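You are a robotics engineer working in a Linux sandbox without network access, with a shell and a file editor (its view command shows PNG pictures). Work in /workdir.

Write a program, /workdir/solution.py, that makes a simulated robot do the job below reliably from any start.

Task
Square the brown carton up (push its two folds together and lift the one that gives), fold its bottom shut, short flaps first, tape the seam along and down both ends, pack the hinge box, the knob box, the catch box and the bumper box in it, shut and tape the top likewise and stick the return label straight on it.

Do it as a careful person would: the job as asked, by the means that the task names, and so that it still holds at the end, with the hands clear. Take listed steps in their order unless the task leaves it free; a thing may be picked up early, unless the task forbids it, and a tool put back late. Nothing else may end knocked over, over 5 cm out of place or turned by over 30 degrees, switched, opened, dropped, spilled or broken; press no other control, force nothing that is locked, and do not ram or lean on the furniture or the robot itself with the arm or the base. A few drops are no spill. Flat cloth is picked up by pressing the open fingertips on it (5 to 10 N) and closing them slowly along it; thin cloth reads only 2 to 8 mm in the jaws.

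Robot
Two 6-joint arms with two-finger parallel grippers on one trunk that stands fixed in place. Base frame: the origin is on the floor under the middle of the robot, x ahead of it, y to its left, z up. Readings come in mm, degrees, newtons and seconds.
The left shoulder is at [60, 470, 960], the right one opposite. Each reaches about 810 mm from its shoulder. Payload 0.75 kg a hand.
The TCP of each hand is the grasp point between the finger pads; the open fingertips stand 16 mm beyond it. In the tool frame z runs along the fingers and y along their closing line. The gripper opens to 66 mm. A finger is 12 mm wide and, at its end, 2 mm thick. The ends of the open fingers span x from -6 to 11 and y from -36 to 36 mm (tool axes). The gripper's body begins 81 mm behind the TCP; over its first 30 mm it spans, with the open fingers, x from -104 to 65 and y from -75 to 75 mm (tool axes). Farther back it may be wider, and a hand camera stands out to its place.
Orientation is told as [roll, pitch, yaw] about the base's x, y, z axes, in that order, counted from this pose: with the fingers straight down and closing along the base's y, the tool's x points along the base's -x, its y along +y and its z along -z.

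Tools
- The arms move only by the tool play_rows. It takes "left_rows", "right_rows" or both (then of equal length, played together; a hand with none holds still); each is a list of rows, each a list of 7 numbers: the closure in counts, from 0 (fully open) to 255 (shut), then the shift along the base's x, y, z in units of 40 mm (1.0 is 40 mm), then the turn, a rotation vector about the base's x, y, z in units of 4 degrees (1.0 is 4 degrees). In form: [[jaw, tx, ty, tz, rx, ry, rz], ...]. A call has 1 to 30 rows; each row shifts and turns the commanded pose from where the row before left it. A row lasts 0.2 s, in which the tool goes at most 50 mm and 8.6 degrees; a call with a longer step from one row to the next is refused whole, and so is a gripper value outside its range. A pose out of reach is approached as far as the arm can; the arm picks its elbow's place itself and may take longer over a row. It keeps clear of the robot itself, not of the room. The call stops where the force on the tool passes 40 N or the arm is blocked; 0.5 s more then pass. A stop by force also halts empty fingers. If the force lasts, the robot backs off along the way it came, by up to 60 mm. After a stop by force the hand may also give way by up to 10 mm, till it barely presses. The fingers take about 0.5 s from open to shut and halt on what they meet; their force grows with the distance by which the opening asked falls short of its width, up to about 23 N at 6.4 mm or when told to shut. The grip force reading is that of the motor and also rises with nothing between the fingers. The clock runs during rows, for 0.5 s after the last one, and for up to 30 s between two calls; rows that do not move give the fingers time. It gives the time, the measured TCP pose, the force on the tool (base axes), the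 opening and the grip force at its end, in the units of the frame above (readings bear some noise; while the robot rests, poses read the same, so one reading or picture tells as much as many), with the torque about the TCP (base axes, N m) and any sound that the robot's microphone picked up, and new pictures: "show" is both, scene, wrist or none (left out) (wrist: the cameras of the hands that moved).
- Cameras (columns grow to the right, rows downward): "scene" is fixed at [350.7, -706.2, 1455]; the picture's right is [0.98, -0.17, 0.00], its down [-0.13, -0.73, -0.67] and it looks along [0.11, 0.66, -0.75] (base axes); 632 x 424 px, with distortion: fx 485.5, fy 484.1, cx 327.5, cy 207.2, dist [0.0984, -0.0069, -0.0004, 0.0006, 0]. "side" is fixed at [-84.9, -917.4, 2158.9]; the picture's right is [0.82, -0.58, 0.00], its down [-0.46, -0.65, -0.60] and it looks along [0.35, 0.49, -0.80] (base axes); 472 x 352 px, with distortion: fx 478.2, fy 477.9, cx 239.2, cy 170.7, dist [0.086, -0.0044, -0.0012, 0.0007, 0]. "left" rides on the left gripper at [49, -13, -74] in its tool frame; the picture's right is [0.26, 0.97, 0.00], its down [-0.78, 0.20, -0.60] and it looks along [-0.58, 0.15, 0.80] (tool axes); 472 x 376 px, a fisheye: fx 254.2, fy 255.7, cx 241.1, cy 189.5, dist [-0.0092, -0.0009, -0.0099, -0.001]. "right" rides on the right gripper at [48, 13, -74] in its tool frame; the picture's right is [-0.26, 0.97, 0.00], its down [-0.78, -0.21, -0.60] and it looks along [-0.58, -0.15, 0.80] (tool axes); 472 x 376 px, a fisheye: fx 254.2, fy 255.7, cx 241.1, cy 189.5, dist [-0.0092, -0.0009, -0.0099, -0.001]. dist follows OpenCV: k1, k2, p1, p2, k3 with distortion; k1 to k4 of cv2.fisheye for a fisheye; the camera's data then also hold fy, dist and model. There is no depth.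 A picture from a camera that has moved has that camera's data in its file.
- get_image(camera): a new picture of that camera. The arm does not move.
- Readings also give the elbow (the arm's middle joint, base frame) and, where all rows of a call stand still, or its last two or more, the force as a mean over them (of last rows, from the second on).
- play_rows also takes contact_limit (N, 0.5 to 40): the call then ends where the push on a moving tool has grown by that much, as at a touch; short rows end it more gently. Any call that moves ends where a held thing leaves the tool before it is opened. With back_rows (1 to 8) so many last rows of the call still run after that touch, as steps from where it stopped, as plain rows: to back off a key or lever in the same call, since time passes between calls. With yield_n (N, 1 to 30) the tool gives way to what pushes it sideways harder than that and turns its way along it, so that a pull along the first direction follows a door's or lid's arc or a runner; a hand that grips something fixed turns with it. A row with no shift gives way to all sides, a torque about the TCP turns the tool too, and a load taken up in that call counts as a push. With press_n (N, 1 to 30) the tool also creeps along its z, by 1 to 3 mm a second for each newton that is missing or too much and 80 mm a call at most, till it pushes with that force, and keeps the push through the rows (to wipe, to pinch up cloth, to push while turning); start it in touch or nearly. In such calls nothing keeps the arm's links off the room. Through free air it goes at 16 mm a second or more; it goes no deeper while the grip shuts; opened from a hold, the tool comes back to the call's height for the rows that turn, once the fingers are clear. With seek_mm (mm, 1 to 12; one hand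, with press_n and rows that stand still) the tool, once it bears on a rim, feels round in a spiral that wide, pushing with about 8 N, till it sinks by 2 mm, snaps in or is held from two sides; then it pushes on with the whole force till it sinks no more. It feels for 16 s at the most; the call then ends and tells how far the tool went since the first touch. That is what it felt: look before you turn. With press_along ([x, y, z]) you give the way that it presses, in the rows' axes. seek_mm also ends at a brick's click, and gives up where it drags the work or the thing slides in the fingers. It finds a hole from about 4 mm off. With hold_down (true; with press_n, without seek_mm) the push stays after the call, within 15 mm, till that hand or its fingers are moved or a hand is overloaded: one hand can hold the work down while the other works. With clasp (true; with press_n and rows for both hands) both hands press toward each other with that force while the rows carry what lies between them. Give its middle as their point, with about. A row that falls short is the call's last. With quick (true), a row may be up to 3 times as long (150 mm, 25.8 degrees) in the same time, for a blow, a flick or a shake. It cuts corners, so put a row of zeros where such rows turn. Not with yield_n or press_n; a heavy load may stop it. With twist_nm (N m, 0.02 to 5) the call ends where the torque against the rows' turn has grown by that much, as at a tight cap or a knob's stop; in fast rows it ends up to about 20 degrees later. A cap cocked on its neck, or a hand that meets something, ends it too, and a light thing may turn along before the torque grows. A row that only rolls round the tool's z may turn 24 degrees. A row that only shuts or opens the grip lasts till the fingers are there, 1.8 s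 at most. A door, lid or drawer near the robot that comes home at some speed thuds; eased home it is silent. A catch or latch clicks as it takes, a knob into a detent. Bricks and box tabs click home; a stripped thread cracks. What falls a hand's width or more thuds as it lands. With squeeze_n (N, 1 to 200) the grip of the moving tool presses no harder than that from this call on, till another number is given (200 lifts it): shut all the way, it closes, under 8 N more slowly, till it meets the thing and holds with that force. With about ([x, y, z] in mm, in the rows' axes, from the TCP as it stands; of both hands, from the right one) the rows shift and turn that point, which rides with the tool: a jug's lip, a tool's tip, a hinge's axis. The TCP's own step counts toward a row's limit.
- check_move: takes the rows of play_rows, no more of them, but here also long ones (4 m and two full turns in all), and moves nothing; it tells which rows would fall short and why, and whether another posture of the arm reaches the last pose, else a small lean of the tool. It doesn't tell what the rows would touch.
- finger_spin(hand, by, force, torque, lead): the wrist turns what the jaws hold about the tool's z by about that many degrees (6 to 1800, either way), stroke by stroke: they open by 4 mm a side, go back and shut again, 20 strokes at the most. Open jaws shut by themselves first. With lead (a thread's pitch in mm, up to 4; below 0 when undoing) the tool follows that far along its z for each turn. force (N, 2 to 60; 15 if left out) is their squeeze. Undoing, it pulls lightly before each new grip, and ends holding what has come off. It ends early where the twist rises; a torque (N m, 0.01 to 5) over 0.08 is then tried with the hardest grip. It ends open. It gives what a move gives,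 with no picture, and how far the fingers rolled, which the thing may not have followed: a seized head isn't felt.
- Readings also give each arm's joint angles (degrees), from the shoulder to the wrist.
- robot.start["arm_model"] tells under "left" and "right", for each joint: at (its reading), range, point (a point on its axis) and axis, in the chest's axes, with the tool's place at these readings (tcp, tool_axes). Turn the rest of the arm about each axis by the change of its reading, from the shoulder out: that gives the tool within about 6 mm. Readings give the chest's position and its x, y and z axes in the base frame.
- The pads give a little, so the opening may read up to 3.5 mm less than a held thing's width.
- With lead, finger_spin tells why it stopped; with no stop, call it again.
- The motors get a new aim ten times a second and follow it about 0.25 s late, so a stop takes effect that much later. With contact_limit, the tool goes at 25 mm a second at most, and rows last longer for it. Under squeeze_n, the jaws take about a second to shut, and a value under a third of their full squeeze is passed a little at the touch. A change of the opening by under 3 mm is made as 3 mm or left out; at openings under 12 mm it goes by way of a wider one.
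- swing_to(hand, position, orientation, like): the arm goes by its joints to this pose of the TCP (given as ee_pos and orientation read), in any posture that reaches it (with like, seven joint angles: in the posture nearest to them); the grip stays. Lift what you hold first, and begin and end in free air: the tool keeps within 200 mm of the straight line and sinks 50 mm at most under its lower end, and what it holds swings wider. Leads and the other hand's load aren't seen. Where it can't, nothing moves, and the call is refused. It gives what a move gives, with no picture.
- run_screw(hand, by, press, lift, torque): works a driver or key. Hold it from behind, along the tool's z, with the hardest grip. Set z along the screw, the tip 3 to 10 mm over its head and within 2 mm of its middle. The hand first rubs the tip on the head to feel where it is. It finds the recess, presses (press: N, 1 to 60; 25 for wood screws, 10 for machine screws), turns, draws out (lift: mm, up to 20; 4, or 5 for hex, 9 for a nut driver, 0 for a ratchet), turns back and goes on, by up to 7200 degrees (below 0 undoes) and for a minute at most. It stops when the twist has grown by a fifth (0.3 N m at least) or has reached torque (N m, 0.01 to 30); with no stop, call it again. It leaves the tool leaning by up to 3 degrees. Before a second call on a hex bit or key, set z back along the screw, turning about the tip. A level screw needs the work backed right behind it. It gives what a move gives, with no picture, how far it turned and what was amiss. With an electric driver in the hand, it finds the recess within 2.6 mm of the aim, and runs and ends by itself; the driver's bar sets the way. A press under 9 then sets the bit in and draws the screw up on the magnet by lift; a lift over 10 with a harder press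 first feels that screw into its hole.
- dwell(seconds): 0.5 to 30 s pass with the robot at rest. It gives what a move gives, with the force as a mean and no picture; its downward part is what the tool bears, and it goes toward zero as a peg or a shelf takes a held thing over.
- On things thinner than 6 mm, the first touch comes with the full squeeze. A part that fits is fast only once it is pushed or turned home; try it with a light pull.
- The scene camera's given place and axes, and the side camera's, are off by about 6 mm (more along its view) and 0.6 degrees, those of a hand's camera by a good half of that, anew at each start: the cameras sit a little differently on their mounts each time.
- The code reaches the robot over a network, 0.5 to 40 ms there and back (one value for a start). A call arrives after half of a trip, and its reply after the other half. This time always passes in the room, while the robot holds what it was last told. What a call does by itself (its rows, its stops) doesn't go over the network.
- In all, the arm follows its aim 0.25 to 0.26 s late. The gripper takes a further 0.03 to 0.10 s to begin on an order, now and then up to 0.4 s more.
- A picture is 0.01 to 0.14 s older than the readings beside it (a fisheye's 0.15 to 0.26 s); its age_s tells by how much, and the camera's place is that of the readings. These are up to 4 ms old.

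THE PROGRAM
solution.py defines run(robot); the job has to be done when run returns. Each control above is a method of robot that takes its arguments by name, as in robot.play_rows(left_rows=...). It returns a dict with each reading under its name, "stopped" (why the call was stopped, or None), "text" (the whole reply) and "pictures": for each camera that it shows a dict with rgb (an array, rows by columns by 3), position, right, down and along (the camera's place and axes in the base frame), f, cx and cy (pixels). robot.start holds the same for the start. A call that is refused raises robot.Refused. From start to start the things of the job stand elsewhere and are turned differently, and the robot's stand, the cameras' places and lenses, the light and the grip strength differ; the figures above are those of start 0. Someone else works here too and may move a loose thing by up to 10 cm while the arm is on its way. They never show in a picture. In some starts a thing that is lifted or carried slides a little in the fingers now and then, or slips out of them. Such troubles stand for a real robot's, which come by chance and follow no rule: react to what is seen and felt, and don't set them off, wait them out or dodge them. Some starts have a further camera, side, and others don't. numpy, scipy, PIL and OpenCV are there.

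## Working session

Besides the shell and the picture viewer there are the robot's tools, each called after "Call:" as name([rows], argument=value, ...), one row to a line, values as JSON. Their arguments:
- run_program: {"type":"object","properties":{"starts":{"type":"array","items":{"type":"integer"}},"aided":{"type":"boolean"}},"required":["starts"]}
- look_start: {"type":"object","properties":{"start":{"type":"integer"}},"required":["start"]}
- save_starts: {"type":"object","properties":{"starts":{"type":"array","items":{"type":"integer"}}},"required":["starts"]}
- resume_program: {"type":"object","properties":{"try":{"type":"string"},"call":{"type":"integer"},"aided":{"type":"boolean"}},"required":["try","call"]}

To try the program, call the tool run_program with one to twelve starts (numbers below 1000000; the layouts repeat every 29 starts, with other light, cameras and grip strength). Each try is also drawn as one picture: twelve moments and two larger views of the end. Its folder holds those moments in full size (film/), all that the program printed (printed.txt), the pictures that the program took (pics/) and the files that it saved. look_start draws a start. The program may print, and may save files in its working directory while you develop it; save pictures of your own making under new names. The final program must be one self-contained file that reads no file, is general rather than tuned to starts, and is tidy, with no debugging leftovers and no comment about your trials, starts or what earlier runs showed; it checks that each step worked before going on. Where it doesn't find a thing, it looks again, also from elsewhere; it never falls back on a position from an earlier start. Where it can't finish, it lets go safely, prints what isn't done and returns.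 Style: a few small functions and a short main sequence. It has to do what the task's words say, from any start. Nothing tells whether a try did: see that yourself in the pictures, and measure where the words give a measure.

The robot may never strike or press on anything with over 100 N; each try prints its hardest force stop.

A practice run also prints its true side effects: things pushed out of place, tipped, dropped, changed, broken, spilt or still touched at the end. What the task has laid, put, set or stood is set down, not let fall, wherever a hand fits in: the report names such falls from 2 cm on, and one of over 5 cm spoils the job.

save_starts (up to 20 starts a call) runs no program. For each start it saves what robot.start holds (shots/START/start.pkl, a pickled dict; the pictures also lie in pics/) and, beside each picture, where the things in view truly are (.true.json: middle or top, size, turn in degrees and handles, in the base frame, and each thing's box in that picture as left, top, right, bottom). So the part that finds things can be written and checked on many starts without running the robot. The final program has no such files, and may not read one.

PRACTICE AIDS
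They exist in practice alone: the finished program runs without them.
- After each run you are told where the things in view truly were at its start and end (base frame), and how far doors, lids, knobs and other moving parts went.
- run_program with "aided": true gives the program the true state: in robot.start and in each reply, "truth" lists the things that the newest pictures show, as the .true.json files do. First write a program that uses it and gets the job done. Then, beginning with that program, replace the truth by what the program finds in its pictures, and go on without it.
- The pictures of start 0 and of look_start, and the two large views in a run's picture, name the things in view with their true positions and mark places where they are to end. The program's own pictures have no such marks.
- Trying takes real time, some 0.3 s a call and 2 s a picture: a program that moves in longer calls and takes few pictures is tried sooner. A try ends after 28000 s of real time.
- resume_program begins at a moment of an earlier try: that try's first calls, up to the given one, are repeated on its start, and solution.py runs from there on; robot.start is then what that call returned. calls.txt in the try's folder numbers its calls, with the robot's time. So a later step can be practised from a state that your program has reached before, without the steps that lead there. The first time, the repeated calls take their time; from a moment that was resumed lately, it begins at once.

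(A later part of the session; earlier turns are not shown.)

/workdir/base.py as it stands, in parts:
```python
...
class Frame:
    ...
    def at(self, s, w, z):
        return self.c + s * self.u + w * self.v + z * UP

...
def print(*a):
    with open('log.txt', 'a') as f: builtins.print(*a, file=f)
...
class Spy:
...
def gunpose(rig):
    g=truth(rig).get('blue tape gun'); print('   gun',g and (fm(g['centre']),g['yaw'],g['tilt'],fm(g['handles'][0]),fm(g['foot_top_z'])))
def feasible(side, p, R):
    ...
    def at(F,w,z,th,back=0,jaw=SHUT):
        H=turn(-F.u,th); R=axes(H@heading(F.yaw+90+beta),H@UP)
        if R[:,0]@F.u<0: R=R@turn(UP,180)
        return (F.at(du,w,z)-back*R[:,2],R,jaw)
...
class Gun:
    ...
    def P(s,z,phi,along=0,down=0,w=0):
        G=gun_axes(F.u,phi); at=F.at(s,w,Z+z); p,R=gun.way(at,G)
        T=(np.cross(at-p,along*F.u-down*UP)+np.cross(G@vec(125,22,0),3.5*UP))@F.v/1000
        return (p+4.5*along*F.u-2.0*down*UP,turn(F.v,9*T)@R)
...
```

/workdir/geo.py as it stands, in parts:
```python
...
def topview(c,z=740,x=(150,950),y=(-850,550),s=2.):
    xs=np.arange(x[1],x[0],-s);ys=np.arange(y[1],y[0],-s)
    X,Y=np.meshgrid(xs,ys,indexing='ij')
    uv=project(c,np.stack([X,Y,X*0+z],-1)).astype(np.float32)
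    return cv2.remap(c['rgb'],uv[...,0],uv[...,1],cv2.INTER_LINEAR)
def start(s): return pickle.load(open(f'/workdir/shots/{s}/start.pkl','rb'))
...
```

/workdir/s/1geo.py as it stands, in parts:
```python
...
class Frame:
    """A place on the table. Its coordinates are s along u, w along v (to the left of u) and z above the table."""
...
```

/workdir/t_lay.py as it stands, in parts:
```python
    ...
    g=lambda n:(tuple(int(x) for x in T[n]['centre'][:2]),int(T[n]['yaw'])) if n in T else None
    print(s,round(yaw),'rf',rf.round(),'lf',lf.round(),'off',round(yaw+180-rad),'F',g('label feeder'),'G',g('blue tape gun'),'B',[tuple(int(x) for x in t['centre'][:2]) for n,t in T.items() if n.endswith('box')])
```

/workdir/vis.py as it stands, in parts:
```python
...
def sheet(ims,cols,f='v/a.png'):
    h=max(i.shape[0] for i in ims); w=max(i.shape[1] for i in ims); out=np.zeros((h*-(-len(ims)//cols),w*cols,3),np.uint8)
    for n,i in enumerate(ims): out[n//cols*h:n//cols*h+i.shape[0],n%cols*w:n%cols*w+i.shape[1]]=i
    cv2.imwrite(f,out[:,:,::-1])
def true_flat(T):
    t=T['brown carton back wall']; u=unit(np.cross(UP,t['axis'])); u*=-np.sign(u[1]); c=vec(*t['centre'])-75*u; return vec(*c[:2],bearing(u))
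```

```bash
cd /workdir; cat src/lib.py; cat mk.sh last.sh
```

```text
def pick(side,point,az,tilt):
    c=[(abs(q[5]),r) for r in (90,-90) for q in [joints(side,low_finger(point,tool(az,tilt,r))[0],tool(az,tilt,r))] if q is not None]
    return tool(az,tilt,min(c)[1])
def rise(rig,h,z):
    rig.shift(h,(z-h.aim[2])*UP,speed=40)
    for k in range(4):
        if abs(h.p[2]-z)<1: break
        rig.shift(h,np.clip(z-h.p[2],-4,4)*UP,speed=40)
def square(rig, lean):
    L,R=rig.left,rig.right
    c,u,v=flat_frame(truth(rig)); au=bearing(u); lf=c-185*u; W=-62
    P=lambda s,w,z: lf+s*u+w*v+z*UP
    S=lambda p: ((p-lf)@np.array([u,v,UP]).T).round(1).tolist()
    RL=tool(au+90,43,90); RL=turn(RL[:,1],lean)@RL
    if RL[:,2]@u<0: RL=turn(RL[:,1],-2*lean)@RL
    RR=pick('right',P(385,W,0),au+180-20,40)
    print(joints('left',at_tip(P(125,-137,0),RL)[0],RL))
    rig.swing(R,*low_finger(P(386,W,120),RR)); rig.swing(L,*at_tip(P(125,-137,120),RL))
    rig.move(left=at_tip(P(125,-137,22),RL,SHUT),right=low_finger(P(386,W,15),RR)); L.trim(); R.trim()
    rig.move(left=at_tip(P(125,-137,15),RL),right=low_finger(P(386,W,8),RR))
    feel(rig,L,-UP,33,3); feel(rig,R,-UP,30,3); print(S(tip(L)),S(ltip(R)))
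    z=R.p[2]; rise(rig,R,z+2); height=6.5
    z0=L.p[2]; rise(rig,L,z0+height)
    for k in range(3):
        rig.shift(L,(-113-(tip(L)-lf)@v)/(3-k)*v+0.7*(z0+height-L.p[2])*UP,speed=40); print('in',S(tip(L)),round(L.p[2]-z0,1))
    rig.shift(L,(-height-2)*UP,speed=30); print('pressed',S(tip(L)),round(L.p[2]-z0,1)); log(rig,'','l')
    c,u,v=flat_frame(truth(rig)); lf=c-185*u
    for k in range(3):
        rig.shift(R,(360-(ltip(R)-lf)@u)/(3-k)*u+0.7*(z+2-R.p[2])*UP,speed=40)
    arc=lambda a,r=142: low_finger(P(218+r*np.cos(np.radians(a)),W,2+r*np.sin(np.radians(a))),RR)
    rig.move(right=[arc(12),arc(25)],speed=50); log(rig,'25')
    if truth(rig).get('left wall',{}).get('now',20)<8: return False
    rig.move(right=[arc(a) for a in range(30,136,7)],speed=100); log(rig,'135')
    rig.note(rig.robot.dwell(seconds=12)); log(rig,'held')
    rig.move(right=[low_finger(P(200,W,165),RR),low_finger(P(300,W,175),RR)]); log(rig,'off')
    rig.go(L,[(L.aim+15*UP-10*v,L.aim_R),(L.aim-25*v+110*UP,L.aim_R)]); log(rig,'free')
    return True

def body(rig):
    """middle of the walls; u (to the right); w (from bottom to top)"""
    T=truth(rig); K=KNOWN
    if 'left wall' in T and 'right wall' in T:
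        a,b=vec(*T['left wall']['centre']),vec(*T['right wall']['centre']); return (a+b)/2,unit(b-a)
    t=T['inside']; u=heading(t['yaw'])
    return vec(*t['top']), u*-np.sign(u[1])

def stand_path(A,B,beta,th0,du,end=76):
    def at(F,w,z,th,back=0,jaw=SHUT):
        H=turn(-F.u,th); R=axes(H@heading(F.yaw+90+beta),H@UP)
        if R[:,0]@F.u<0: R=R@turn(UP,180)
        return (F.at(du,w,z)-back*R[:,2],R,jaw)
    mix=lambda k: Frame(*(A.c+k*(B.c-A.c))[:2],A.yaw+k*(B.yaw-A.yaw))
    return [at(A,-112,160,th0,55,OPEN),at(A,-112,160,th0,0,OPEN),at(A,-110,180,th0),at(A,-98,210,th0+5),at(A,-75,250,th0+18),at(mix(.15),-45,295,60),
            at(mix(.55),-20,305,68),at(B,-8,305,end),at(B,-8,279,end),at(B,28,262,end),at(B,66,236,end)]
def stand_plan(A,B):
    return max((min(ease('right',stand_path(A,B,b,t,5)),15)-0.2*abs(t-25)-0.1*abs(b-10),b,t) for b in (-20,-10,0,10,20) for t in (20,30,40))
def stand_up(rig,A,B):
    R=rig.right; s,b,t=stand_plan(A,B); way=stand_path(A,B,b,t,5); print('stand',s,b,t)
    rig.move(right=flight(R,way[0],TABLE+175),speed=200,spin=42); R.trim()
    rig.move(right=way[1],speed=80); log(rig,'at flap','r')
    rig.move(right=way[2],speed=40,rest=2); log(rig,'pinched','r')
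    rig.move(right=way[3:8],speed=110); log(rig,'hanging','r')
    rig.move(right=way[8:],speed=70); log(rig,'down','r')
    rig.grip(R,128); rig.shift(R,-55*R.aim_R[:,2]); log(rig,'off','r')
def upright(rig):
    T=truth(rig); K=KNOWN
    for a,b,s in (('left wall','right wall',0),('left top flap','right top flap',0)):
        if a in T and b in T:
            a,b=vec(*T[a]['centre']),vec(*T[b]['centre']); c=(a+b)/2; u=b-a; u[2]=0; return vec(*c[:2],TABLE),unit(u)*-np.sign(u[1])
    t=T['inside']; u=heading(t['yaw'])
    return vec(*t['top'][:2],TABLE), u*-np.sign(u[1])
def on_flap(hinge,inward,a,r,off=5):
    a=np.radians(a); return hinge+r*(UP*np.cos(a)+inward*np.sin(a))+off*(UP*np.sin(a)-inward*np.cos(a))
def high_finger(point,R,*jaw):
    return low_finger(point,R,-33.0,*jaw)
def standing(rig):
    T=truth(rig)
    if 'inside' not in T and 'brown carton' not in T: snap(rig,'left'); T=truth(rig)
    if 'inside' not in T and 'brown carton' not in T: snap(rig,'scene'); T=truth(rig)
    t=T.get('inside') or T['brown carton']; yaw=wrap(t['yaw']+45,180)-45
    if 'inside' in T: return Frame(*t['top'][:2],yaw)
    print('no inside',t); K=KNOWN['inside']; c=vec(*t['centre']); v=heading(yaw+90); c=c+v*75*np.sign((vec(*K['top'])-c)@v)
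    return Frame(*c[:2],yaw)
def jaw_for(width): return int(round(255*(1-width/66)))
def short_flaps(rig,F,z,hold=10,tilt=20):
    L,R=rig.left,rig.right; sg={L:-1,R:1}
    Rs={h:pick(h.name,F.at(sg[h]*110,0,z),F.yaw+90+90*sg[h],tilt) for h in (L,R)}
    W=lambda h,d,up,w=66: low_finger(F.at(sg[h]*(109-d),0,z+up),Rs[h],-w/2,jaw_for(w))
    both=lambda ws: dict(left=[W(L,*w) for w in ws],right=[W(R,*w) for w in ws])
    rig.move(left=flight(L,W(L,-35,55),TABLE+z+100),right=flight(R,W(R,-35,55),TABLE+z+100),speed=200,spin=42); L.trim(); R.trim()
    rig.move(**both([(-3,55),(16,52),(37,41),(48,20),(49,3),(45,-15),(40,-35,62)]),speed=70); log(rig,'over')
    rig.move(**both([(35,-45,50),(28,-48,37),(21,-48,24)]),speed=40,squeeze_n=6,rest=3); log(rig,'pinched')
    rig.note(rig.robot.dwell(seconds=hold)); log(rig,'held')
    rig.move(**both([(38,-35),(42,-15),(42,5),(22,38),(-35,60)]),speed=100,squeeze_n=200); log(rig,'off')
def long_flaps(rig,F,z,hold=7):
    L,R=rig.left,rig.right; sg={L:1,R:-1}
    Rs={L:tool(F.yaw-45,45),R:tool(F.yaw+90,42)}
    W=lambda h,d,up: at_tip(F.at(0,sg[h]*(76-d),z+up),Rs[h],SHUT)
    both=lambda l,r: dict(left=[W(L,*w) for w in l],right=[W(R,*w) for w in r])
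    def tell(tag):
        G=standing(rig) if z>150 else upright_frame(rig); T=truth(rig); a=lambda n:T.get(n+' bottom flap' if z>150 else n+' top flap',{}).get('now')
        print(tag,'L',fm(G.of(tip(L))),fm(F.of(L.p)-F.of(L.aim)),'R',fm(G.of(tip(R))),fm(F.of(R.p)-F.of(R.aim)),'F',fm(F.of(F.c+L.force)),fm(F.of(F.c+R.force)),'carton',fm(F.of(G.c)),round(G.yaw-F.yaw),a('back'),a('front'),a('left'),a('right'),T.get('brown carton',{}).get('tilt'))
    rig.move(left=flight(L,W(L,-30,95),TABLE+z+95),right=flight(R,W(R,-30,95),TABLE+z+95),speed=200,spin=42)
    rig.move(**both([(-25,-3)],[(-20,62)]),speed=100); L.trim(); R.trim()
    rig.move(**both([(-4,-3),(22,-3),(14,-3)],[(-4,62),(16,61),(42,54)]),speed=50); tell('near')
    rig.move(**both([(-22,-3),(-22,62),(-10,62),(-4,62)],[(10,62),(-20,50),(-20,-3),(-4,-3)]),speed=100); tell('swap')
    for d in (45,55,65,75):
        rig.move(**both([(d,58)],[(-4,-3)]),speed=50); tell(d)
        if F.of(tip(L))[1]<76-28: break
    rig.move(**both([(40,56),(40,56),(40,56),(52,48),(52,25),(48,-4)],[(-20,-3),(-20,62),(15,62),(44,48),(48,25),(48,-4)]),speed=80); tell('shut')
    rig.note(rig.robot.dwell(seconds=hold)); tell('held')
    rig.move(**both([(45,35),(15,85)],[(45,35),(15,85)]),speed=100); tell('off')
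def hold_flaps(rig,F,z,at=-15,tilt=45):
    L=rig.left; W=lambda az,h: at_tip(F.at(at,0,z+h),tool(F.yaw-az,tilt),OPEN)
    print([joints('left',*W(*w)[:2]) for w in ((35,70),(60,0))])
    rig.move(left=W(35,70),rest=2); L.trim()
    rig.move(left=[W(35,30),W(58,0),W(58,-8)],speed=60); log(rig,'holding')
def take_gun(rig,at=-95):
    R=rig.right; g=MEMO['gun']; a=g[3]; ex,ey=heading(a),heading(a+90)
    h=vec(*g[:3])+at*ex-17*ey; RR=tool(a,8)
    rig.move(right=flight(R,(h+70*UP,RR,OPEN),TABLE+200),speed=200,spin=42); R.trim()
    rig.move(right=(h+2*UP,RR),speed=80); rig.grip(R,SHUT); log(rig,'gun','r')
    rig.move(right=[(h+120*UP+30*ex,RR),(h+300*UP,RR)],speed=120)
    RR=tool(45,45)
    rig.move(right=(vec(400,-420,1150),RR),spin=30)
    rig.move(right=(R.aim,RR),squeeze_n=6,rest=12); rig.move(right=(R.aim,RR),squeeze_n=200,rest=5)
def gun_axes(t,phi):
    p=np.radians(phi); x=-UP*np.cos(p)-t*np.sin(p); y=-t*np.cos(p)+UP*np.sin(p)
    return np.column_stack([x,y,np.cross(x,y)])
class Gun:
    def __init__(s,rig,hand): s.rig,s.hand=rig,hand; s.see()
    def see(s):
        g=gun_true(s.rig,s.hand)
        if g: s.r,s.G=s.hand.R.T@(g[0]-s.hand.p),s.hand.R.T@g[1]
        return g
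    def way(s,p,G):
        R=G@s.G.T; return (p-R@s.r,R)
    def tell(s,tag,F):
        c,u=F.c,F.u
        g=gun_true(s.rig,s.hand); B=np.array([u,np.cross(UP,u),UP]); h=s.hand
        if g: x=B@g[1][:,0]; z=B@g[1][:,2]; print('   roller',fm(B@(g[0]-c)),'fwd %.0f side %.0f yaw %.0f'%(np.degrees(np.arctan2(-x[0],-x[2])),np.degrees(np.arcsin(z[2])),np.degrees(np.arctan2(-z[0],z[1]))),'| read',fm(B@(h.p+h.R@s.r-c)),'aim',fm(B@(h.aim+h.aim_R@s.r-c)),'F',fm(B@h.force))
        log(s.rig,tag,'')
        for n,t in truth(s.rig).items():
            if 'tape' in n and 'gun' not in n: print('   ',t)

def tape(rig,F,Z):
    L,R=rig.left,rig.right; MEMO['gy']=-np.sign(R.R[:,1]@F.u); snap(rig,'left'); gun=Gun(rig,R); gun.tell('hang',F)
    P=lambda s,z,phi,w=0: gun.way(F.at(s,w,Z+z),gun_axes(F.u,phi))
    rig.move(right=[P(-60,30,0,-190),P(-165,20,0,-150),P(-165,-20,0)],speed=150,show='scene'); R.trim(); gun.see() or (snap(rig,'left'),gun.see()); gun.tell('hover',F)
    rig.move(right=[P(-140,-58,0),P(-106,-58,0)],speed=60,show='scene'); gun.tell('wall',F)
    rig.move(right=[P(-106,-5,0)],speed=50,show='scene'); gun.tell('up',F)
    rig.move(right=[P(-106,10,2),P(-92,5,4),P(-70,2,6)],speed=40,show='scene'); gun.tell('top',F)
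    A=lambda az,w,z,jaw: at_tip(F.at(-15,w,Z+z),tool(F.yaw-az,45),jaw)
    rig.move(left=[A(58,0,15,OPEN),A(58,55,20,SHUT),A(58,55,-10,SHUT)],speed=70); log(rig,'aside','l')
    rig.move(right=[P(10,2,14),P(95,2,28)],speed=60,show='scene'); gun.tell('along',F)
    rig.move(right=[P(108,1,38),P(112,-6,45),P(102,-20,48)],speed=40,spin=20,show='scene'); gun.tell('corner',F)
    rig.move(right=[P(100,-60,48)],speed=40,show='scene'); gun.tell('down',F)
    rig.move(right=[P(104,-64,30)],speed=40,spin=20,show='scene'); gun.tell('cut',F)
    rig.move(right=[P(160,-50,25),P(170,20,10,-60),P(170,30,0,-200)],speed=120,show='scene'); gun.tell('off',F)
    rig.move(left=at_tip(F.at(-150,60,Z+90),tool(F.yaw-25,40),OPEN),show='both')
def rolling(gun,F,Z):
    def P(s,z,phi,along=0,down=0,w=0):
        G=gun_axes(F.u,phi); at=F.at(s,w,Z+z); p,R=gun.way(at,G)
        T=(np.cross(at-p,along*F.u-down*UP)+np.cross(G@vec(125,22,0),3.5*UP))@F.v/1000
        return (p+4.5*along*F.u-2.0*down*UP,turn(F.v,9*T)@R)
    return P
def put_gun(rig,at=-95):
    R=rig.right; g=MEMO['gun']; a=g[3]; ex,ey=heading(a),heading(a+90)
    h=vec(*g[:3])+at*ex-17*ey; toe=h+245*ex
    arc=lambda th,tilt,dz=0: (toe-245*(np.cos(np.radians(th))*ex-np.sin(np.radians(th))*UP)+(dz-29*np.sin(np.radians(th))**2)*UP,tool(a,tilt))
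    rig.move(right=[arc(75,45,70),arc(68,68,40)],speed=100,spin=25); R.trim(); gunpose(rig)
    rig.move(right=[arc(62,66),arc(50,55),arc(35,42),arc(20,28),arc(8,16),arc(0,10,1)],speed=90,spin=25,show='scene'); gunpose(rig)
    rig.grip(R,OPEN); rig.shift(R,90*UP); snap(rig,'right'); gunpose(rig)
def lay_down(rig,F,to):
    L,R=rig.left,rig.right; RL,RR=tool(F.yaw-10,36),tool(F.yaw+150,50)
    def both(*ws): return dict(left=[at_tip(F.at(-111-a,w,z),RL,SHUT) for a,b,w,z in ws],right=[at_tip(F.at(111+b,w,z),RR,SHUT) for a,b,w,z in ws])
    a=both((35,35,-45,200))
    rig.move(left=flight(L,a['left'][0],TABLE+200),right=flight(R,a['right'][0],TABLE+200),speed=200,spin=42)
    rig.move(**both((22,22,-45,130))); L.trim(); R.trim()
    rig.move(**both((-3,0,-45,130),(-3,-28,-45,130)),speed=50); log(rig,'clasped')
    rig.move(**both((-3,-28,-30,165),(-3,-28,0,190),(-3,-28,to,195)),speed=60,show='scene'); log(rig,'lifted')
    rig.move(**both((-3,-28,to,120)),speed=60,show='scene'); log(rig,'laid')
    rig.move(**both((5,5,to,120),(30,30,to,130),(40,40,to,220)),speed=80); log(rig,'free')
def stand_path(A,B,beta,th0,du,end=76,far=238):
    def at(F,w,z,th,back=0,jaw=SHUT):
        H=turn(-F.u,th); R=axes(H@heading(F.yaw+90+beta),H@UP)
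        if R[:,0]@F.u<0: R=R@turn(UP,180)
        return (F.at(du,w,z)-back*R[:,2],R,jaw)
    mix=lambda k: Frame(*(A.c+k*(B.c-A.c))[:2],A.yaw+k*(B.yaw-A.yaw)); d=np.hypot(far,150)
    return [at(A,-112,160,th0,55,OPEN),at(A,-112,160,th0,0,OPEN),at(A,-110,180,th0),at(A,-98,210,th0+5),at(A,-75,min(250,d+10),th0+18),at(mix(.15),-45,d+14,60),
            at(mix(.55),-20,d+24,68),at(B,-8,d+24,end),at(B,-8,d-2,end),at(B,28,(d+far)/2+2,end),at(B,66,far-2,end)]
def stand_plan(A,B,far):
    return max((min(ease('right',stand_path(A,B,b,t,5,far=far)),15)-0.2*abs(t-25)-0.1*abs(b-10),b,t) for b in (-20,-10,0,10,20) for t in (20,30,40))
def stand_up(rig,A,B,far=238):
    R=rig.right; s,b,t=stand_plan(A,B,far); way=stand_path(A,B,b,t,5,far=far); print('stand',s,b,t)
    rig.move(right=flight(R,way[0],TABLE+175),speed=200,spin=42); R.trim()
    rig.move(right=way[1],speed=80); log(rig,'at flap','r')
    rig.move(right=way[2],speed=40,rest=2); log(rig,'pinched','r')
    rig.move(right=way[3:8],speed=110,show='scene'); log(rig,'hanging','r')
    rig.move(right=way[8:],speed=70); log(rig,'down','r')
    rig.grip(R,128); rig.shift(R,-55*R.aim_R[:,2],show='scene'); log(rig,'off','r')
def upright_frame(rig):
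    for cam in (None,'scene','right','left'):
        if cam: snap(rig,cam)
        T=truth(rig)
        for a,b in (('left wall','right wall'),('left top flap','right top flap')):
            if a in T and b in T and max(abs(T[a]['now']),abs(T[b]['now']))<(2 if 'flap' in a else 200):
                a,b=vec(*T[a]['centre']),vec(*T[b]['centre']); return Frame(*((a+b)/2)[:2],wrap(bearing(b-a)+45,180)-45)
        if 'brown carton' in T and 'back wall' in T:
            a,b=vec(*T['brown carton']['centre']),vec(*T['back wall']['centre']); return Frame(*((a+b)/2)[:2],wrap(T['brown carton']['yaw']+45,180)-45)
def flaps(rig,tag,F=None):
    T=truth(rig); t=T.get('inside'); print(tag,'#',CALLS[0],{n:T.get(n+' top flap',{}).get('now') for n in ('left','right','back','front')},t and (fm(t['top']),t['yaw']),T.get('brown carton',{}).get('tilt'),*([h.name[0]+' '+fm(F.of(tip(h)))+' F '+fm(F.of(F.c+h.force)) for h in (rig.left,rig.right)] if F else []))
def spread(rig,F,z=103,hold=8):
    L,R=rig.left,rig.right; sg={L:1,R:-1}
    Rs={L:tool(F.yaw-45,40),R:tool(F.yaw+90,22)}
    W=lambda h,w,up: at_tip(F.at(0,sg[h]*w,z+up),Rs[h],SHUT)
    both=lambda *ws: dict(left=[W(L,*w) for w in ws],right=[W(R,*w) for w in ws])
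    rig.move(left=flight(L,W(L,50,100),TABLE+z+100),right=flight(R,W(R,50,100),TABLE+z+100),speed=200,spin=42); L.trim(); R.trim()
    rig.move(**both((52,62),(75,52)),speed=60,show='wrist'); flaps(rig,'touch',F)
    rig.move(**both((100,40),(122,20)),speed=50,show='both'); flaps(rig,'out',F)
    rig.note(rig.robot.dwell(seconds=hold))
    rig.move(**both((105,60),(85,110)),speed=100,show='both'); flaps(rig,'off',F)
def hold_wall(rig,F,z=103,s=0):
    R=rig.right; RR=pick('right',F.at(s,-74,z),F.yaw+90,4)
    rig.move(right=flight(R,(F.at(s,-79,z+110),RR,OPEN),TABLE+z+100),speed=200,spin=42); R.trim()
    rig.move(right=(F.at(s,-74,z+9),RR),speed=100); rig.grip(R,SHUT)
def free_wall(rig):
    R=rig.right; rig.grip(R,128); rig.shift(R,-105*R.aim_R[:,2])
def bend_out(rig,F,z=103,hold=6):
    L=rig.left; W=lambda w,up,a: at_tip(F.at(0,w,z+up),turn(F.u,-a)@tool(F.yaw,32),SHUT)
    print([slack('left',*W(*w)[:2]) for w in ((52,100,10),(52,60,10),(105,48,20),(130,10,25))])
    rig.move(left=flight(L,W(52,100,10),TABLE+z+100),speed=200,spin=42); L.trim()
    hold_wall(rig,F,z); flaps(rig,'pinched',F)
    rig.move(left=[W(52,62,10),W(80,58,10)],speed=60,show='wrist'); flaps(rig,'touch',F)
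    rig.move(left=[W(112,44,18),W(132,18,25),W(135,0,25)],speed=50,show='both'); flaps(rig,'out',F)
    rig.note(rig.robot.dwell(seconds=hold))
    rig.move(left=[W(120,40,25),W(95,110,20)],speed=100,show='both'); flaps(rig,'off',F)
def bend_back(rig,F,z=103):
    L=rig.left; W=lambda w,up,a: at_tip(F.at(0,w,z+up),turn(F.u,-a)@tool(F.yaw,32),SHUT)
    rig.move(left=[W(160,90,10),W(160,30,10)],speed=100)
    for w,up in ((115,45),(85,55),(65,58),(45,58)):
        rig.move(left=[W(w,up,10)],speed=50,show='both',rest=8); flaps(rig,'in',F)
        rig.move(left=[W(w+40,up-5,10)],speed=80,show='both'); flaps(rig,'  rest',F)
SIZE={'hinge':(92,50,30),'knob':(78,52,40),'catch':(70,44,28),'bumper':(60,40,24)}
def boxpose(rig,n):
    truth(rig); t=KNOWN[n+' box']; return vec(*t['centre']),t['yaw']
def hold_pose(n,c,az,tilt,off=0,lean=0,floor=0):
    R=turn(heading(az),lean)@tool(az,tilt); return at_tip(vec(*c[:2],TABLE+floor+SIZE[n][2]-17)+(off+5*np.sin(np.radians(tilt))/0.35)*heading(az),R)
def back(w,d,*jaw): return (w[0]-d*unit(w[1][:,2]-UP),w[1],*jaw)
def tellbox(rig,n,tag,F=None):
    t=truth(rig).get(n+' box'); print('  ',tag,'#',CALLS[0],n,t and (fm(F.of(vec(*t['centre']))) if F else fm(t['centre']),round(wrap(t['yaw']-(F.yaw+90 if F else 0),180)),t['tilt']),'w %.1f %.1f'%(rig.left.width,rig.right.width))
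def grab(rig,h,n,w):
    rig.move(**{h.name:flight(h,(w[0]+190*UP,w[1],OPEN),TABLE+195)+[(w[0]+60*UP,w[1])]},speed=200,spin=42); h.trim()
    rig.go(h,w,speed=80); rig.grip(h,SHUT); rig.go(h,(w[0]+80*UP,w[1]),speed=120,show='wrist'); tellbox(rig,n,'lifted')
def transfer(rig,n,spot,yaw):
    L=rig.left; c,a=boxpose(rig,n)
    best=max((min(slack('left',*hold_pose(n,c,a+f,t,0,l)),slack('left',*hold_pose(n,spot,yaw+g,t,0,l)),20)-0.3*abs(t)-abs(l)-0.02*abs(wrap(a+f-yaw-g))-0.02*abs(wrap(a+f+45)),f,g,t,l) for f in (0,180) for g in (0,180) for t in (0,12,24,36) for l in (0,-12,12))
    _,f,g,t,l=best; print('transfer',n,best)
    grab(rig,L,n,hold_pose(n,c,a+f,t,0,l)); w=hold_pose(n,spot,yaw+g,t,0,l)
    rig.move(left=flight(L,back(w,70),TABLE+110),speed=200,spin=42); L.trim()
    rig.move(left=back(w,-2),speed=80); rig.grip(L,OPEN); rig.move(left=back(w,90),show='wrist'); tellbox(rig,n,'set')
    rig.move(left=flight(L,(vec(370,340,950),tool(-30,10)),TABLE+130),speed=250,spin=42)
def pack(rig,n,s,push=None):
    R=rig.right; c,a=boxpose(rig,n); a=wrap(a-60,180)+60; off={'hinge':18,'knob':16,'catch':9,'bumper':6}[n]
    grab(rig,R,n,hold_pose(n,c,a,24,off))
    rig.move(right=(R.aim+(TABLE+250-R.aim[2])*UP,R.aim_R))
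    F=upright_frame(rig); W=lambda s,up=0: hold_pose(n,F.at(s,31-off,0),F.yaw+90,20,off,0,7.5+up)
    rig.move(right=W(s[0],190),show='wrist'); R.trim(); tellbox(rig,n,'over',F)
    t=truth(rig).get(n+' box'); d=F.of(vec(*t['centre']))-vec(s[0],31-off,190+7.5+SIZE[n][2]/2) if t else vec(0,0,0)
    F=Frame(*F.at(-d[0],-d[1],0)[:2],F.yaw)
    rig.move(right=[W(s[0],100-d[2]),W(s[0],30-d[2])],speed=100,show='wrist'); tellbox(rig,n,'in',F); flaps(rig,'  ',F)
    rig.move(right=[W(s[0],2-d[2]),W(s[-1],2-d[2]),W(s[-1],-2-d[2])],speed=50,show='wrist'); tellbox(rig,n,'down',F)
    rig.grip(R,jaw_for(SIZE[n][1]+10)); rig.move(right=W(s[-1],30-d[2]),speed=80,show='wrist'); tellbox(rig,n,'free',F)
    if push:
        g=np.sign(push); P=lambda s,z,lean: at_tip(F.at(s,27,z-d[2]),turn(F.v,-g*lean)@tool(F.yaw+90,19),SHUT)
        rig.grip(R,SHUT)
        rig.move(right=[P(-g*8,52,0),P(-g*8,17,5),P(g*25,17,20),P(push,17,25)],speed=70,show='wrist'); tellbox(rig,n,'pushed',F); flaps(rig,'  ',F)
        rig.move(right=[P(g*20,25,15),P(0,60,0)],speed=100)
    rig.move(right=W(0,190),show='wrist'); tellbox(rig,n,'out',F); flaps(rig,'  ',F)
    rig.move(right=(vec(380,-200,1010),tool(40,20)),speed=200)
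#!/bin/bash
# mk.sh exp/X.py [try call]
cd /workdir; cat src/core.py src/see.py src/dev.py src/lib.py "$1" > solution.py
if [ -n "$2" ]; then python3 - "$2" "$3" >> solution.py <<'P'
import sys,json,glob
f=glob.glob(f'runs/{sys.argv[1]}*/**/states.jsonl',recursive=True)[0]
S=[s for s in map(json.loads,open(f)) if s['call']==int(sys.argv[2])]
print('RESUME =',repr(S[-1]))
P
fi
python3 -m py_compile solution.py
#!/bin/bash
# last.sh [n]: show the n last runs
cd /workdir; i=0; for D in $(ls -d runs/* | tail -${1:-1}); do i=$((i+1)); echo "== $D $(date +%T)"; F=$(find $D -name log.txt); [ -n "$F" ] && cat $F; tail -c 1500 $D/printed.txt; ls $D/pics | grep png | grep -v ^000 | sed 's/.png//' | tr '\n' ' '; echo; ln -sfn /workdir/$D/pics /workdir/P;  ln -sfn /workdir/$D/pics /workdir/P$i; done
```

```bash
cd /workdir; for f in exp/h*.py; do echo "## $f"; cat $f; done; cat t_cal3.py; cat geo.py | head -60; cat mont.py
```

```text
## exp/h1.py
def run(robot):
    rig=begin(robot); L,R=rig.left,rig.right
    F=standing(rig); F=Frame(*F.at(3.5,0,0)[:2],F.yaw); Z=179
    P=lambda s,z,phi,w=0: gun.way(F.at(s,w,Z+z),gun_axes(F.u,phi))
    A=lambda s,w,z,jaw,az=20,t=45: at_tip(F.at(s,w,Z+z),tool(F.yaw-az,t),jaw)
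    def go(*ws,speed=40,**k):
        rig.move(right=[P(*w) for w in ws],speed=speed,spin=25,**k); gun.tell('go %s'%(ws[-1],),F); print('    T',rig.reply['right_ft_torque'],R.width); return 'rip' in str(rig.reply.get('heard'))
    RR=tool(45,28)
    rig.move(right=(R.aim,RR),left=A(-75,0,70,OPEN),squeeze_n=6,rest=12); L.trim(); rig.move(right=(R.aim,RR),squeeze_n=200,rest=5)
    rig.move(left=[A(-75,0,0,OPEN),A(-75,0,-25,OPEN)],speed=60,squeeze_n=200,show='wrist'); log(rig,'hold','l')
    F=standing(rig); F=Frame(*F.at(3.5,0,0)[:2],F.yaw)
    MEMO['gy']=-np.sign(R.R[:,1]@F.u); gun=Gun(rig,R); print('axis in tool',gun.G[:,0]*100)
    go((70,60,15,-150),(20,40,15),speed=120,show='scene'); gun.see(); R.trim()
    go((20,-8,15),(50,-8,15))
    go((60,40,15),(60,70,10,-60),(40,60,0,-130),speed=80)
    rig.move(left=[A(-75,0,25,OPEN),A(-15,55,25,SHUT,58,55)],speed=80); L.trim()
    rig.move(left=A(-15,55,-35,SHUT,58,55),speed=50,show='wrist'); log(rig,'back flap','l')
    F=standing(rig); F=Frame(*F.at(3.5,0,0)[:2],F.yaw)
    go((-100,45,0,-130),(-160,45,0,-60),(-165,-30,0),speed=100,show='scene'); gun.see(); R.trim()
    for s in (-120,-90,-70,-50,-30,-10): go((s,-35,0))
    go((-165,-30,0))
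## exp/h10.py
def run(robot):
    rig=begin(robot); L,R=rig.left,rig.right
    F=upright_frame(rig); z=99; tilt=20; sg={L:-1,R:1}
    def a(tag): T=truth(rig); print(tag,[T.get(n+' top flap',{}).get('now') for n in ('left','right','back','front')],fm(F.of(F.c+R.force)))
    for deep in ([(38,-38,58)],[(35,-45,50)],[(35,-45,50),(31,-47,43)]):
        F=upright_frame(rig)
        Rs={h:pick(h.name,F.at(sg[h]*110,0,z),F.yaw+90+90*sg[h],tilt) for h in (L,R)}
        W=lambda h,d,up,w=66: low_finger(F.at(sg[h]*(109-d),0,z+up),Rs[h],-w/2,jaw_for(w))
        both=lambda ws: dict(left=[W(L,*w) for w in ws],right=[W(R,*w) for w in ws])
        rig.move(left=flight(L,W(L,-10,60),TABLE+z+100),right=flight(R,W(R,-10,60),TABLE+z+100),speed=200,spin=42); L.trim(); R.trim()
        rig.move(**both([(16,52),(37,41),(48,20),(49,3),(45,-15),(40,-35,62)]+deep),speed=70,show='wrist'); a('held')
        rig.note(rig.robot.dwell(seconds=15))
        rig.move(**both([(38,-35),(42,-15),(42,5),(22,38),(-10,60)]),speed=100,show='wrist'); a('off')
        Rs={L:tool(F.yaw-45,45),R:tool(F.yaw+90,42)}; s2={L:1,R:-1}
        V=lambda h,d,up: at_tip(F.at(0,s2[h]*(76-d),103+up),Rs[h],SHUT)
        b2=lambda l,r: dict(left=[V(L,*w) for w in l],right=[V(R,*w) for w in r])
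        rig.move(left=flight(L,V(L,-30,95),TABLE+198),right=flight(R,V(R,-30,95),TABLE+198),speed=200,spin=42)
        rig.move(**b2([(-25,-3)],[(-20,62)]),speed=100); L.trim(); R.trim()
        rig.move(**b2([(-4,-3),(22,-3)],[(-4,62),(16,61)]),speed=50,rest=4,show='both'); a('push')
        ok=truth(rig).get('back top flap',{}).get('now',0)>9
        rig.move(**b2([(-25,-3),(-30,95)],[(-20,62),(-30,95)]),speed=100,show='wrist'); a('free')
        if ok: break
## exp/h2.py
def run(robot):
    rig=begin(robot); L,R=rig.left,rig.right
    F=standing(rig); F=Frame(*F.at(3.5,0,0)[:2],F.yaw); Z=179
    A=lambda s,w,z,jaw,az=20,t=45: at_tip(F.at(s,w,Z+z),tool(F.yaw-az,t),jaw)
    rig.move(left=A(0,0,70,OPEN,15),rest=2); L.trim()
    rig.move(left=[A(0,0,0,OPEN,15),A(0,0,-14,OPEN,15)],speed=60,show='wrist'); log(rig,'hold','l')
    for az in (0,-20,-40,0,40):
        rig.move(left=A(0,0,-14,OPEN,az),speed=60,spin=25); log(rig,az,'l')
    rig.move(left=[A(0,0,-30,OPEN,40)],speed=60); log(rig,'hard','l')
    for az in (0,-40):
        rig.move(left=A(0,0,-30,OPEN,az),speed=60,spin=25); log(rig,az,'l')
## exp/h3.py
def run(robot):
    rig=begin(robot); L,R=rig.left,rig.right
    F=standing(rig); F=Frame(*F.at(3.5,0,0)[:2],F.yaw); Z=179
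    A=lambda s,w,z,jaw,az=45,t=50: at_tip(F.at(s,w,Z+z),tool(F.yaw-az,t),jaw)
    def go(*ws,speed=40,**k):
        P=rolling(gun,F,Z); rig.move(right=[P(*w) for w in ws],speed=speed,spin=25,**k); gun.tell('go %s'%(ws[-1],),F); print('    T %.2f'%(vec(*rig.reply['right_ft_torque'])@F.v),R.width); return 'rip' in str(rig.reply.get('heard'))
    rig.move(left=A(65,0,70,OPEN,30),rest=2); L.trim()
    rig.move(left=[A(65,0,30,OPEN,30),A(65,0,0,OPEN),A(65,0,-32,OPEN)],speed=60,show='wrist'); log(rig,'hold','l')
    F=standing(rig); F=Frame(*F.at(3.5,0,0)[:2],F.yaw)
    MEMO['gy']=-np.sign(R.R[:,1]@F.u); gun=Gun(rig,R)
    go((-60,25,0,0,0,-170),(-160,20,-5,0,0,-130),(-160,-20,-8),(-150,-50,-8),speed=120,show='scene'); gun.see(); R.trim()
    for f in (2,3,4,5,6,7):
        if go((-122,-50,-8,f),(-122,-42,-8,f),(-122,-50,-8,f)): break
    f+=0.5
    go((-122,-30,-8,f)); go((-122,-12,-8,f))
    go((-122,-6,-8,1.5)); go((-122,6,-5,1.5),(-116,14,0,1)); go((-100,12,8,0,10)); go((-80,12,8,0,10),show='scene')
## exp/h4.py
def run(robot):
    rig=begin(robot); L,R=rig.left,rig.right
    F=Frame(*Frame(380,-86,-47).at(3.5,0,0)[:2],-47); Z=179
    A=lambda s,w,z,jaw,az=45,t=50: at_tip(F.at(s,w,Z+z),tool(F.yaw-az,t),jaw)
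    def go(*ws,speed=40,**k):
        P=rolling(gun,F,Z); rig.move(right=[P(*w) for w in ws],speed=speed,spin=25,**k); gun.tell('go %s'%(ws[-1],),F); print('    T %.2f'%(vec(*rig.reply['right_ft_torque'])@F.v),R.width); return 'rip' in str(rig.reply.get('heard'))
    snap(rig,'scene'); gun=Gun(rig,R)
    go((-90,12,8,1,10)); go((-80,12,5,2,10)); go((-70,12,5,2,10),show='scene')
    rig.move(left=[A(65,0,22,OPEN),A(40,75,25,SHUT,58,55),A(0,58,20,SHUT,58,55)],speed=80); log(rig,'aside','l')
    rig.move(left=A(0,58,-30,SHUT,58,55),speed=50,show='wrist'); log(rig,'back flap','l')
    for s in (-40,0,40,70): go((s,12,5,2,10))
    snap(rig,'scene')
## exp/h5.py
def run(robot):
    rig=begin(robot); L,R=rig.left,rig.right
    F=Frame(*Frame(380,-86,-47).at(3.5,0,0)[:2],-47); Z=179
    A=lambda s,w,z,jaw,az=45,t=50: at_tip(F.at(s,w,Z+z),tool(F.yaw-az,t),jaw)
    def go(*ws,speed=40,**k):
        P=rolling(gun,F,Z); rig.move(right=[P(*w) for w in ws],speed=speed,spin=20,**k); gun.tell('go %s'%(ws[-1],),F); print('    T %.2f'%(vec(*rig.reply['right_ft_torque'])@F.v),R.width); return 'rip' in str(rig.reply.get('heard'))
    snap(rig,'scene'); gun=Gun(rig,R)
    go((85,12,20,0,9),(95,12,45,0,8)); go((112,12,50,0,8)); go((126,2,60,0,3)); go((134,-14,87)); go((122,-16,87,-7))
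    go((122,-48,87,-7),show='scene'); go((124,-48,60,-2)); go((122,-46,32,-2)); go((190,-20,20),(200,40,10,0,0,-60),speed=70,show='scene')
    rig.move(left=[A(0,58,30,SHUT,58,55),A(-60,110,90,OPEN,40,45)],speed=80); log(rig,'off','l')
    put_gun(rig); snap(rig,'scene')
## exp/h6.py
def run(robot):
    rig=begin(robot); L,R=rig.left,rig.right
    F=Frame(*Frame(380,-86,-47).at(3.5,0,0)[:2],-47); Z=179
    A=lambda s,w,z,jaw,az=45,t=50: at_tip(F.at(s,w,Z+z),tool(F.yaw-az,t),jaw)
    def go(*ws,speed=40,**k):
        P=rolling(gun,F,Z); rig.move(right=[P(*w) for w in ws],speed=speed,spin=20,**k); gun.tell('go %s'%(ws[-1],),F); print('    T %.2f'%(vec(*rig.reply['right_ft_torque'])@F.v),R.width); return 'rip' in str(rig.reply.get('heard'))
    snap(rig,'scene'); gun=Gun(rig,R)
    go((100,12,8,0,10)); go((112,28,20),(135,20,60),(145,-10,87),show='scene'); R.trim(); gun.see()
    P0=rolling(gun,F,Z); R.aim,R.aim_R=R.p,R.R
    def go(*ws,speed=40,**k):
        rig.move(right=[(lambda p,Rr:(p+4.5*w[3]*F.u,Rr))(*gun.way(F.at(w[0],0,Z+w[1]),gun_axes(F.u,w[2]))) for w in ws],speed=speed,spin=20,**k); gun.tell('go %s'%(ws[-1],),F); print('    T %.2f'%(vec(*rig.reply['right_ft_torque'])@F.v),R.width)
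    go((140,-20,87,0)); go((122,-20,87,-7)); go((122,-52,87,-7),show='scene'); go((150,-52,87,0),(170,-20,60,0),(190,50,20,0),speed=50,show='scene')
    rig.move(left=[A(0,58,30,SHUT,58,55),A(-60,110,90,OPEN,40,45)],speed=80); log(rig,'off','l')
    put_gun(rig); lay_down(rig,F,45); snap(rig,'scene')
    c,u=body(rig); print(c,bearing(u))
    rig.move(left=flight(L,(vec(300,170,1080),tool(-45,30)),TABLE+200),speed=200,spin=42)
    stand_up(rig,Frame(*c[:2],bearing(u)),Frame(410,-100,-45),165)
## exp/h7.py
def run(robot):
    rig=begin(robot); L,R=rig.left,rig.right
    F=Frame(*Frame(380,-86,-47).at(3.5,0,0)[:2],-47); to=45
    RL,RR=tool(F.yaw-10,34),tool(F.yaw+150,50)
    def both(*ws): return dict(left=[at_tip(F.at(-111-a,w,z),RL,SHUT) for a,b,w,z in ws],right=[at_tip(F.at(111+b,w,z),RR,SHUT) for a,b,w,z in ws])
    rig.move(**both((-3,-28,to,195)),spin=20)
    rig.move(**both((-3,-28,to,120)),speed=60); log(rig,'laid')
    rig.move(**both((5,5,to,120),(30,30,to,130),(40,40,to,220)),speed=80,show='both'); log(rig,'free')
    c,u=body(rig); print(c,bearing(u))
    rig.move(left=flight(L,(vec(300,170,1080),tool(-45,30)),TABLE+200),speed=200,spin=42)
    stand_up(rig,Frame(*c[:2],bearing(u)),Frame(410,-100,-45),165)
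    rig.move(right=(vec(400,-330,1050),tool(45,30)),show='both'); log(rig,'end')
## exp/h8.py
def run(robot):
    rig=begin(robot); L,R=rig.left,rig.right
    F=upright_frame(rig); z=99; tilt=20; sg={L:-1,R:1}
    Rs={h:pick(h.name,F.at(sg[h]*110,0,z),F.yaw+90+90*sg[h],tilt) for h in (L,R)}
    W=lambda h,d,up,w=66: low_finger(F.at(sg[h]*(109-d),0,z+up),Rs[h],-w/2,jaw_for(w))
    both=lambda ws: dict(left=[W(L,*w) for w in ws],right=[W(R,*w) for w in ws])
    def a(tag): T=truth(rig); print(tag,[T.get(n+' top flap',{}).get('now') for n in ('left','right')])
    rig.move(left=flight(L,W(L,-35,55),TABLE+z+100),right=flight(R,W(R,-35,55),TABLE+z+100),speed=200,spin=42); L.trim(); R.trim()
    for hold in (1,10,30,90):
        rig.move(**both([(-3,55),(16,52),(37,41),(48,20),(49,3),(45,-15)]),speed=70,show='scene'); a('held')
        while hold>0: rig.note(rig.robot.dwell(seconds=min(hold,30))); hold-=30
        rig.move(**both([(42,5),(22,38),(-10,60)]),speed=100,show='both'); a('off')
    rig.note(rig.robot.dwell(seconds=20)); snap(rig,'left'); a('later')
## exp/h9.py
def run(robot):
    rig=begin(robot); L,R=rig.left,rig.right
    F=upright_frame(rig); long_flaps(rig,F,103); snap(rig,'scene','left')
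from vis import *
data=pickle.load(open('v/cal.pkl','rb')); rng=np.random.default_rng(0)
for s in (14,15,27):
  D=glob.glob(f'runs/067_start{s}/**/cal.json',recursive=True)[0][:-8]; T=shot_truth(s); ds=[d for d in data if d['start']==s]
  for k in (0,3,5,20):
    cal=Calibration(); V=[as_view(n,c,cal) for n,c in start(s)['pictures'].items() if n!='side']
    for i in [*rng.permutation(20)[:k],*20+rng.permutation(20)[:k]]: V.append(load(f"{D}cal_{i}_{ds[i]['side']}.png",cal))
    t=time.time(); g=true_flat(T); f=Fit(flat_carton,g+(10,-10,3),(50,50,20),V,[v.shows(['card']) for v in V],(40,40,30,22,14,8,5,5)); f.learn(); out=[f.values-g,round(f.share,2)]
    for n in BOXES:
        b=T[n+' box']; g=vec(*b['centre'][:2],b['yaw']); f=Fit(box_shape(n),g+(3,3,5),(30,30,30),V,[v.shows([BOXES[n][0],'white']) for v in V],(14,8,5,5)); f.learn(); out+=[f.values-g,round(f.share,2)]
    res=[]
    for d in ds:
        v=load(f"{D}cal_{ds.index(d)}_{d['side']}.png",cal) if 0 else None
        p,R=nudged(d['side'],vec(*d['p']),np.array(d['R']),cal.of(d['side'])[6:]); m=cal.of(d['side'])
        res.append(np.r_[p-d['p']+R@m[:3],rotvec(R@np.array(d['R']).T)]-d['e'])
    print(s,k,'%.1fs'%(time.time()-t),*out); print('      res rms',np.sqrt((np.array(res)**2).mean(0)),'L',cal.of('left'),'R',cal.of('right'))
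import numpy as np, cv2, pickle, json, glob
from scipy.spatial.transform import Rotation as Rot
def project(c,P):
    P=np.asarray(P,float); d=P-np.asarray(c['position'])
    X=d@np.asarray(c['right']);Y=d@np.asarray(c['down']);Z=d@np.asarray(c['along'])
    k=c['dist']
    if c['model']=='fisheye':
        r=np.hypot(X,Y)+1e-9; t=np.arctan2(r,Z); t2=t*t
        s=t*(1+t2*(k[0]+t2*(k[1]+t2*(k[2]+t2*k[3]))))/r
        x,y=X*s,Y*s; bad=t>1.25
    else:
        x,y=X/Z,Y/Z; r2=x*x+y*y; g=1+r2*(k[0]+r2*(k[1]+r2*k[4])); bad=(Z<=0)|(r2>1.5)
        x,y=x*g+2*k[2]*x*y+k[3]*(r2+2*x*x),y*g+k[2]*(r2+2*y*y)+2*k[3]*x*y
    uv=np.stack([c['f']*x+c['cx'],c['fy']*y+c['cy']],-1); uv[bad]=-1e4
    return uv
def topview(c,z=740,x=(150,950),y=(-850,550),s=2.):
    xs=np.arange(x[1],x[0],-s);ys=np.arange(y[1],y[0],-s)
    X,Y=np.meshgrid(xs,ys,indexing='ij')
    uv=project(c,np.stack([X,Y,X*0+z],-1)).astype(np.float32)
    return cv2.remap(c['rgb'],uv[...,0],uv[...,1],cv2.INTER_LINEAR)
def start(s): return pickle.load(open(f'/workdir/shots/{s}/start.pkl','rb'))
def truth(s):
    th={}
    for f in glob.glob(f'/workdir/shots/{s}/pics/*.true.json'):
        for t in json.load(open(f))['things']: th[t['name']]=t
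    return th
def loadpic(f):
    c=json.load(open(f[:-4]+'.json')); c['rgb']=cv2.imread(f)[:,:,::-1].copy(); return c
import sys,cv2,numpy as np,glob
# mont.py out cols scale files...   (hand pictures are turned upright)
out,cols,sc=sys.argv[1],int(sys.argv[2]),float(sys.argv[3]); fs=sys.argv[4:]
ims=[]
for f in fs:
    im=cv2.imread(f)
    if im is None: continue
    if 'left' in f.split('/')[-1] or 'right' in f.split('/')[-1]: im=cv2.rotate(im,cv2.ROTATE_180)
    im=cv2.resize(im,None,fx=sc,fy=sc,interpolation=cv2.INTER_CUBIC if sc>1 else cv2.INTER_AREA)
    cv2.putText(im,f.split('/')[-1][:-4],(3,14),0,0.5,(0,0,0),3);cv2.putText(im,f.split('/')[-1][:-4],(3,14),0,0.5,(0,255,255),1)
    ims.append(im)
H=max(i.shape[0] for i in ims);W=max(i.shape[1] for i in ims)
ims=[cv2.copyMakeBorder(i,0,H-i.shape[0],0,W-i.shape[1],0) for i in ims]
while len(ims)%cols: ims.append(ims[0]*0)
cv2.imwrite(out,np.vstack([np.hstack(ims[i:i+cols]) for i in range(0,len(ims),cols)]))
```

View /workdir/start0/pics/000_scene.png

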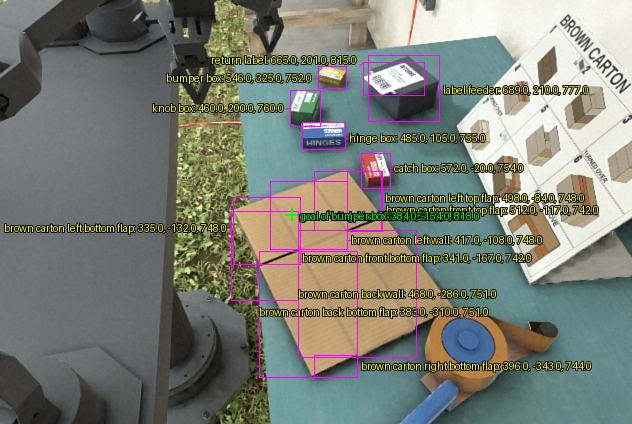

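View /workdir/start0/pics/000_side.png

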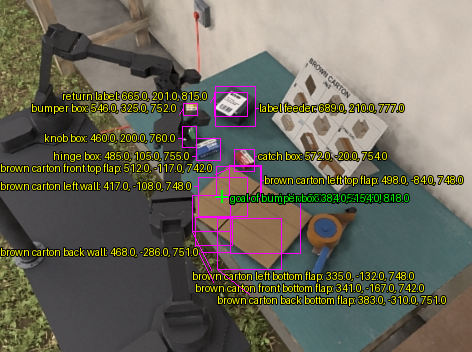

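```bash
cd /workdir; python3 - <<'E'
from vis import *
T=shot_truth(0)
for n,t in T.items():
    if 'carton' not in n or n=='brown carton': print({k:v for k,v in t.items() if k!='box'})
ims=[]
from geo import topview
for s in range(29):
    T=shot_truth(s); P=start(s)['pictures']; k=4.
    a=topview(P['scene'],740,(150,850),(-800,520),k)
    if 'side' in P:
        b=topview(P['side'],740,(150,850),(-800,520),k); m=(a.max(-1)<1)|((a.max(-1)<80)&(b.max(-1)>80)); a[m]=b[m]
    a=np.ascontiguousarray(a)
    px=lambda p:(int((520-p[1])/k),int((850-p[0])/k))
    def rect(x,y,yaw,l,w,c):
        F=Frame(x,y,yaw); cv2.polylines(a,[np.int32([px(F.at(i*l/2,j*w/2,0)) for i,j in((-1,-1),(-1,1),(1,1),(1,-1))])],True,c,1)
    rect(*true_flat(T),372,254,(255,255,0))
    for n in ['blue tape gun','label feeder']+[b+' box' for b in BOXES]:
        if n in T: t=T[n]; rect(*t.get('centre',t.get('top'))[:2],t['yaw'],*t['size'][:2],(255,0,255))
    rect(410,-100,-45,227,157,(255,255,255))
    cv2.putText(a,'%d: %d'%(s,true_flat(T)[2]),(3,14),0,.5,(255,0,0),2); ims.append(a)
sheet(ims,5)
E
```

```text
{'name': 'brown carton', 'centre': [426.0, -142.0, 742.0], 'size': [220.0, 101.0, 4.0], 'yaw': -74.0, 'tilt': 0, 'foot_top_z': [740.0, 743.0]}
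{'name': 'hinge box', 'centre': [485.0, 105.0, 755.0], 'size': [92.0, 50.0, 30.0], 'yaw': 172.0, 'tilt': 0, 'foot_top_z': [740.0, 770.0]}
{'name': 'knob box', 'centre': [460.0, 200.0, 760.0], 'size': [78.0, 52.0, 40.0], 'yaw': -112.0, 'tilt': 0, 'foot_top_z': [740.0, 780.0]}
{'name': 'catch box', 'centre': [572.0, -20.0, 754.0], 'size': [70.0, 44.0, 28.0], 'yaw': 88.0, 'tilt': 0, 'foot_top_z': [740.0, 768.0]}
{'name': 'bumper box', 'centre': [546.0, 325.0, 752.0], 'size': [60.0, 40.0, 24.0], 'yaw': -33.0, 'tilt': 0, 'foot_top_z': [740.0, 764.0]}
{'name': 'return label', 'centre': [665.0, 201.0, 815.0], 'size': [76.0, 114.0, 0.0], 'yaw': -70.0, 'tilt': 0, 'foot_top_z': [814.0, 816.0]}
{'name': 'label feeder', 'centre': [689.0, 210.0, 777.0], 'size': [120.0, 118.0, 75.0], 'yaw': -70.0, 'tilt': 0, 'foot_top_z': [740.0, 815.0]}
```

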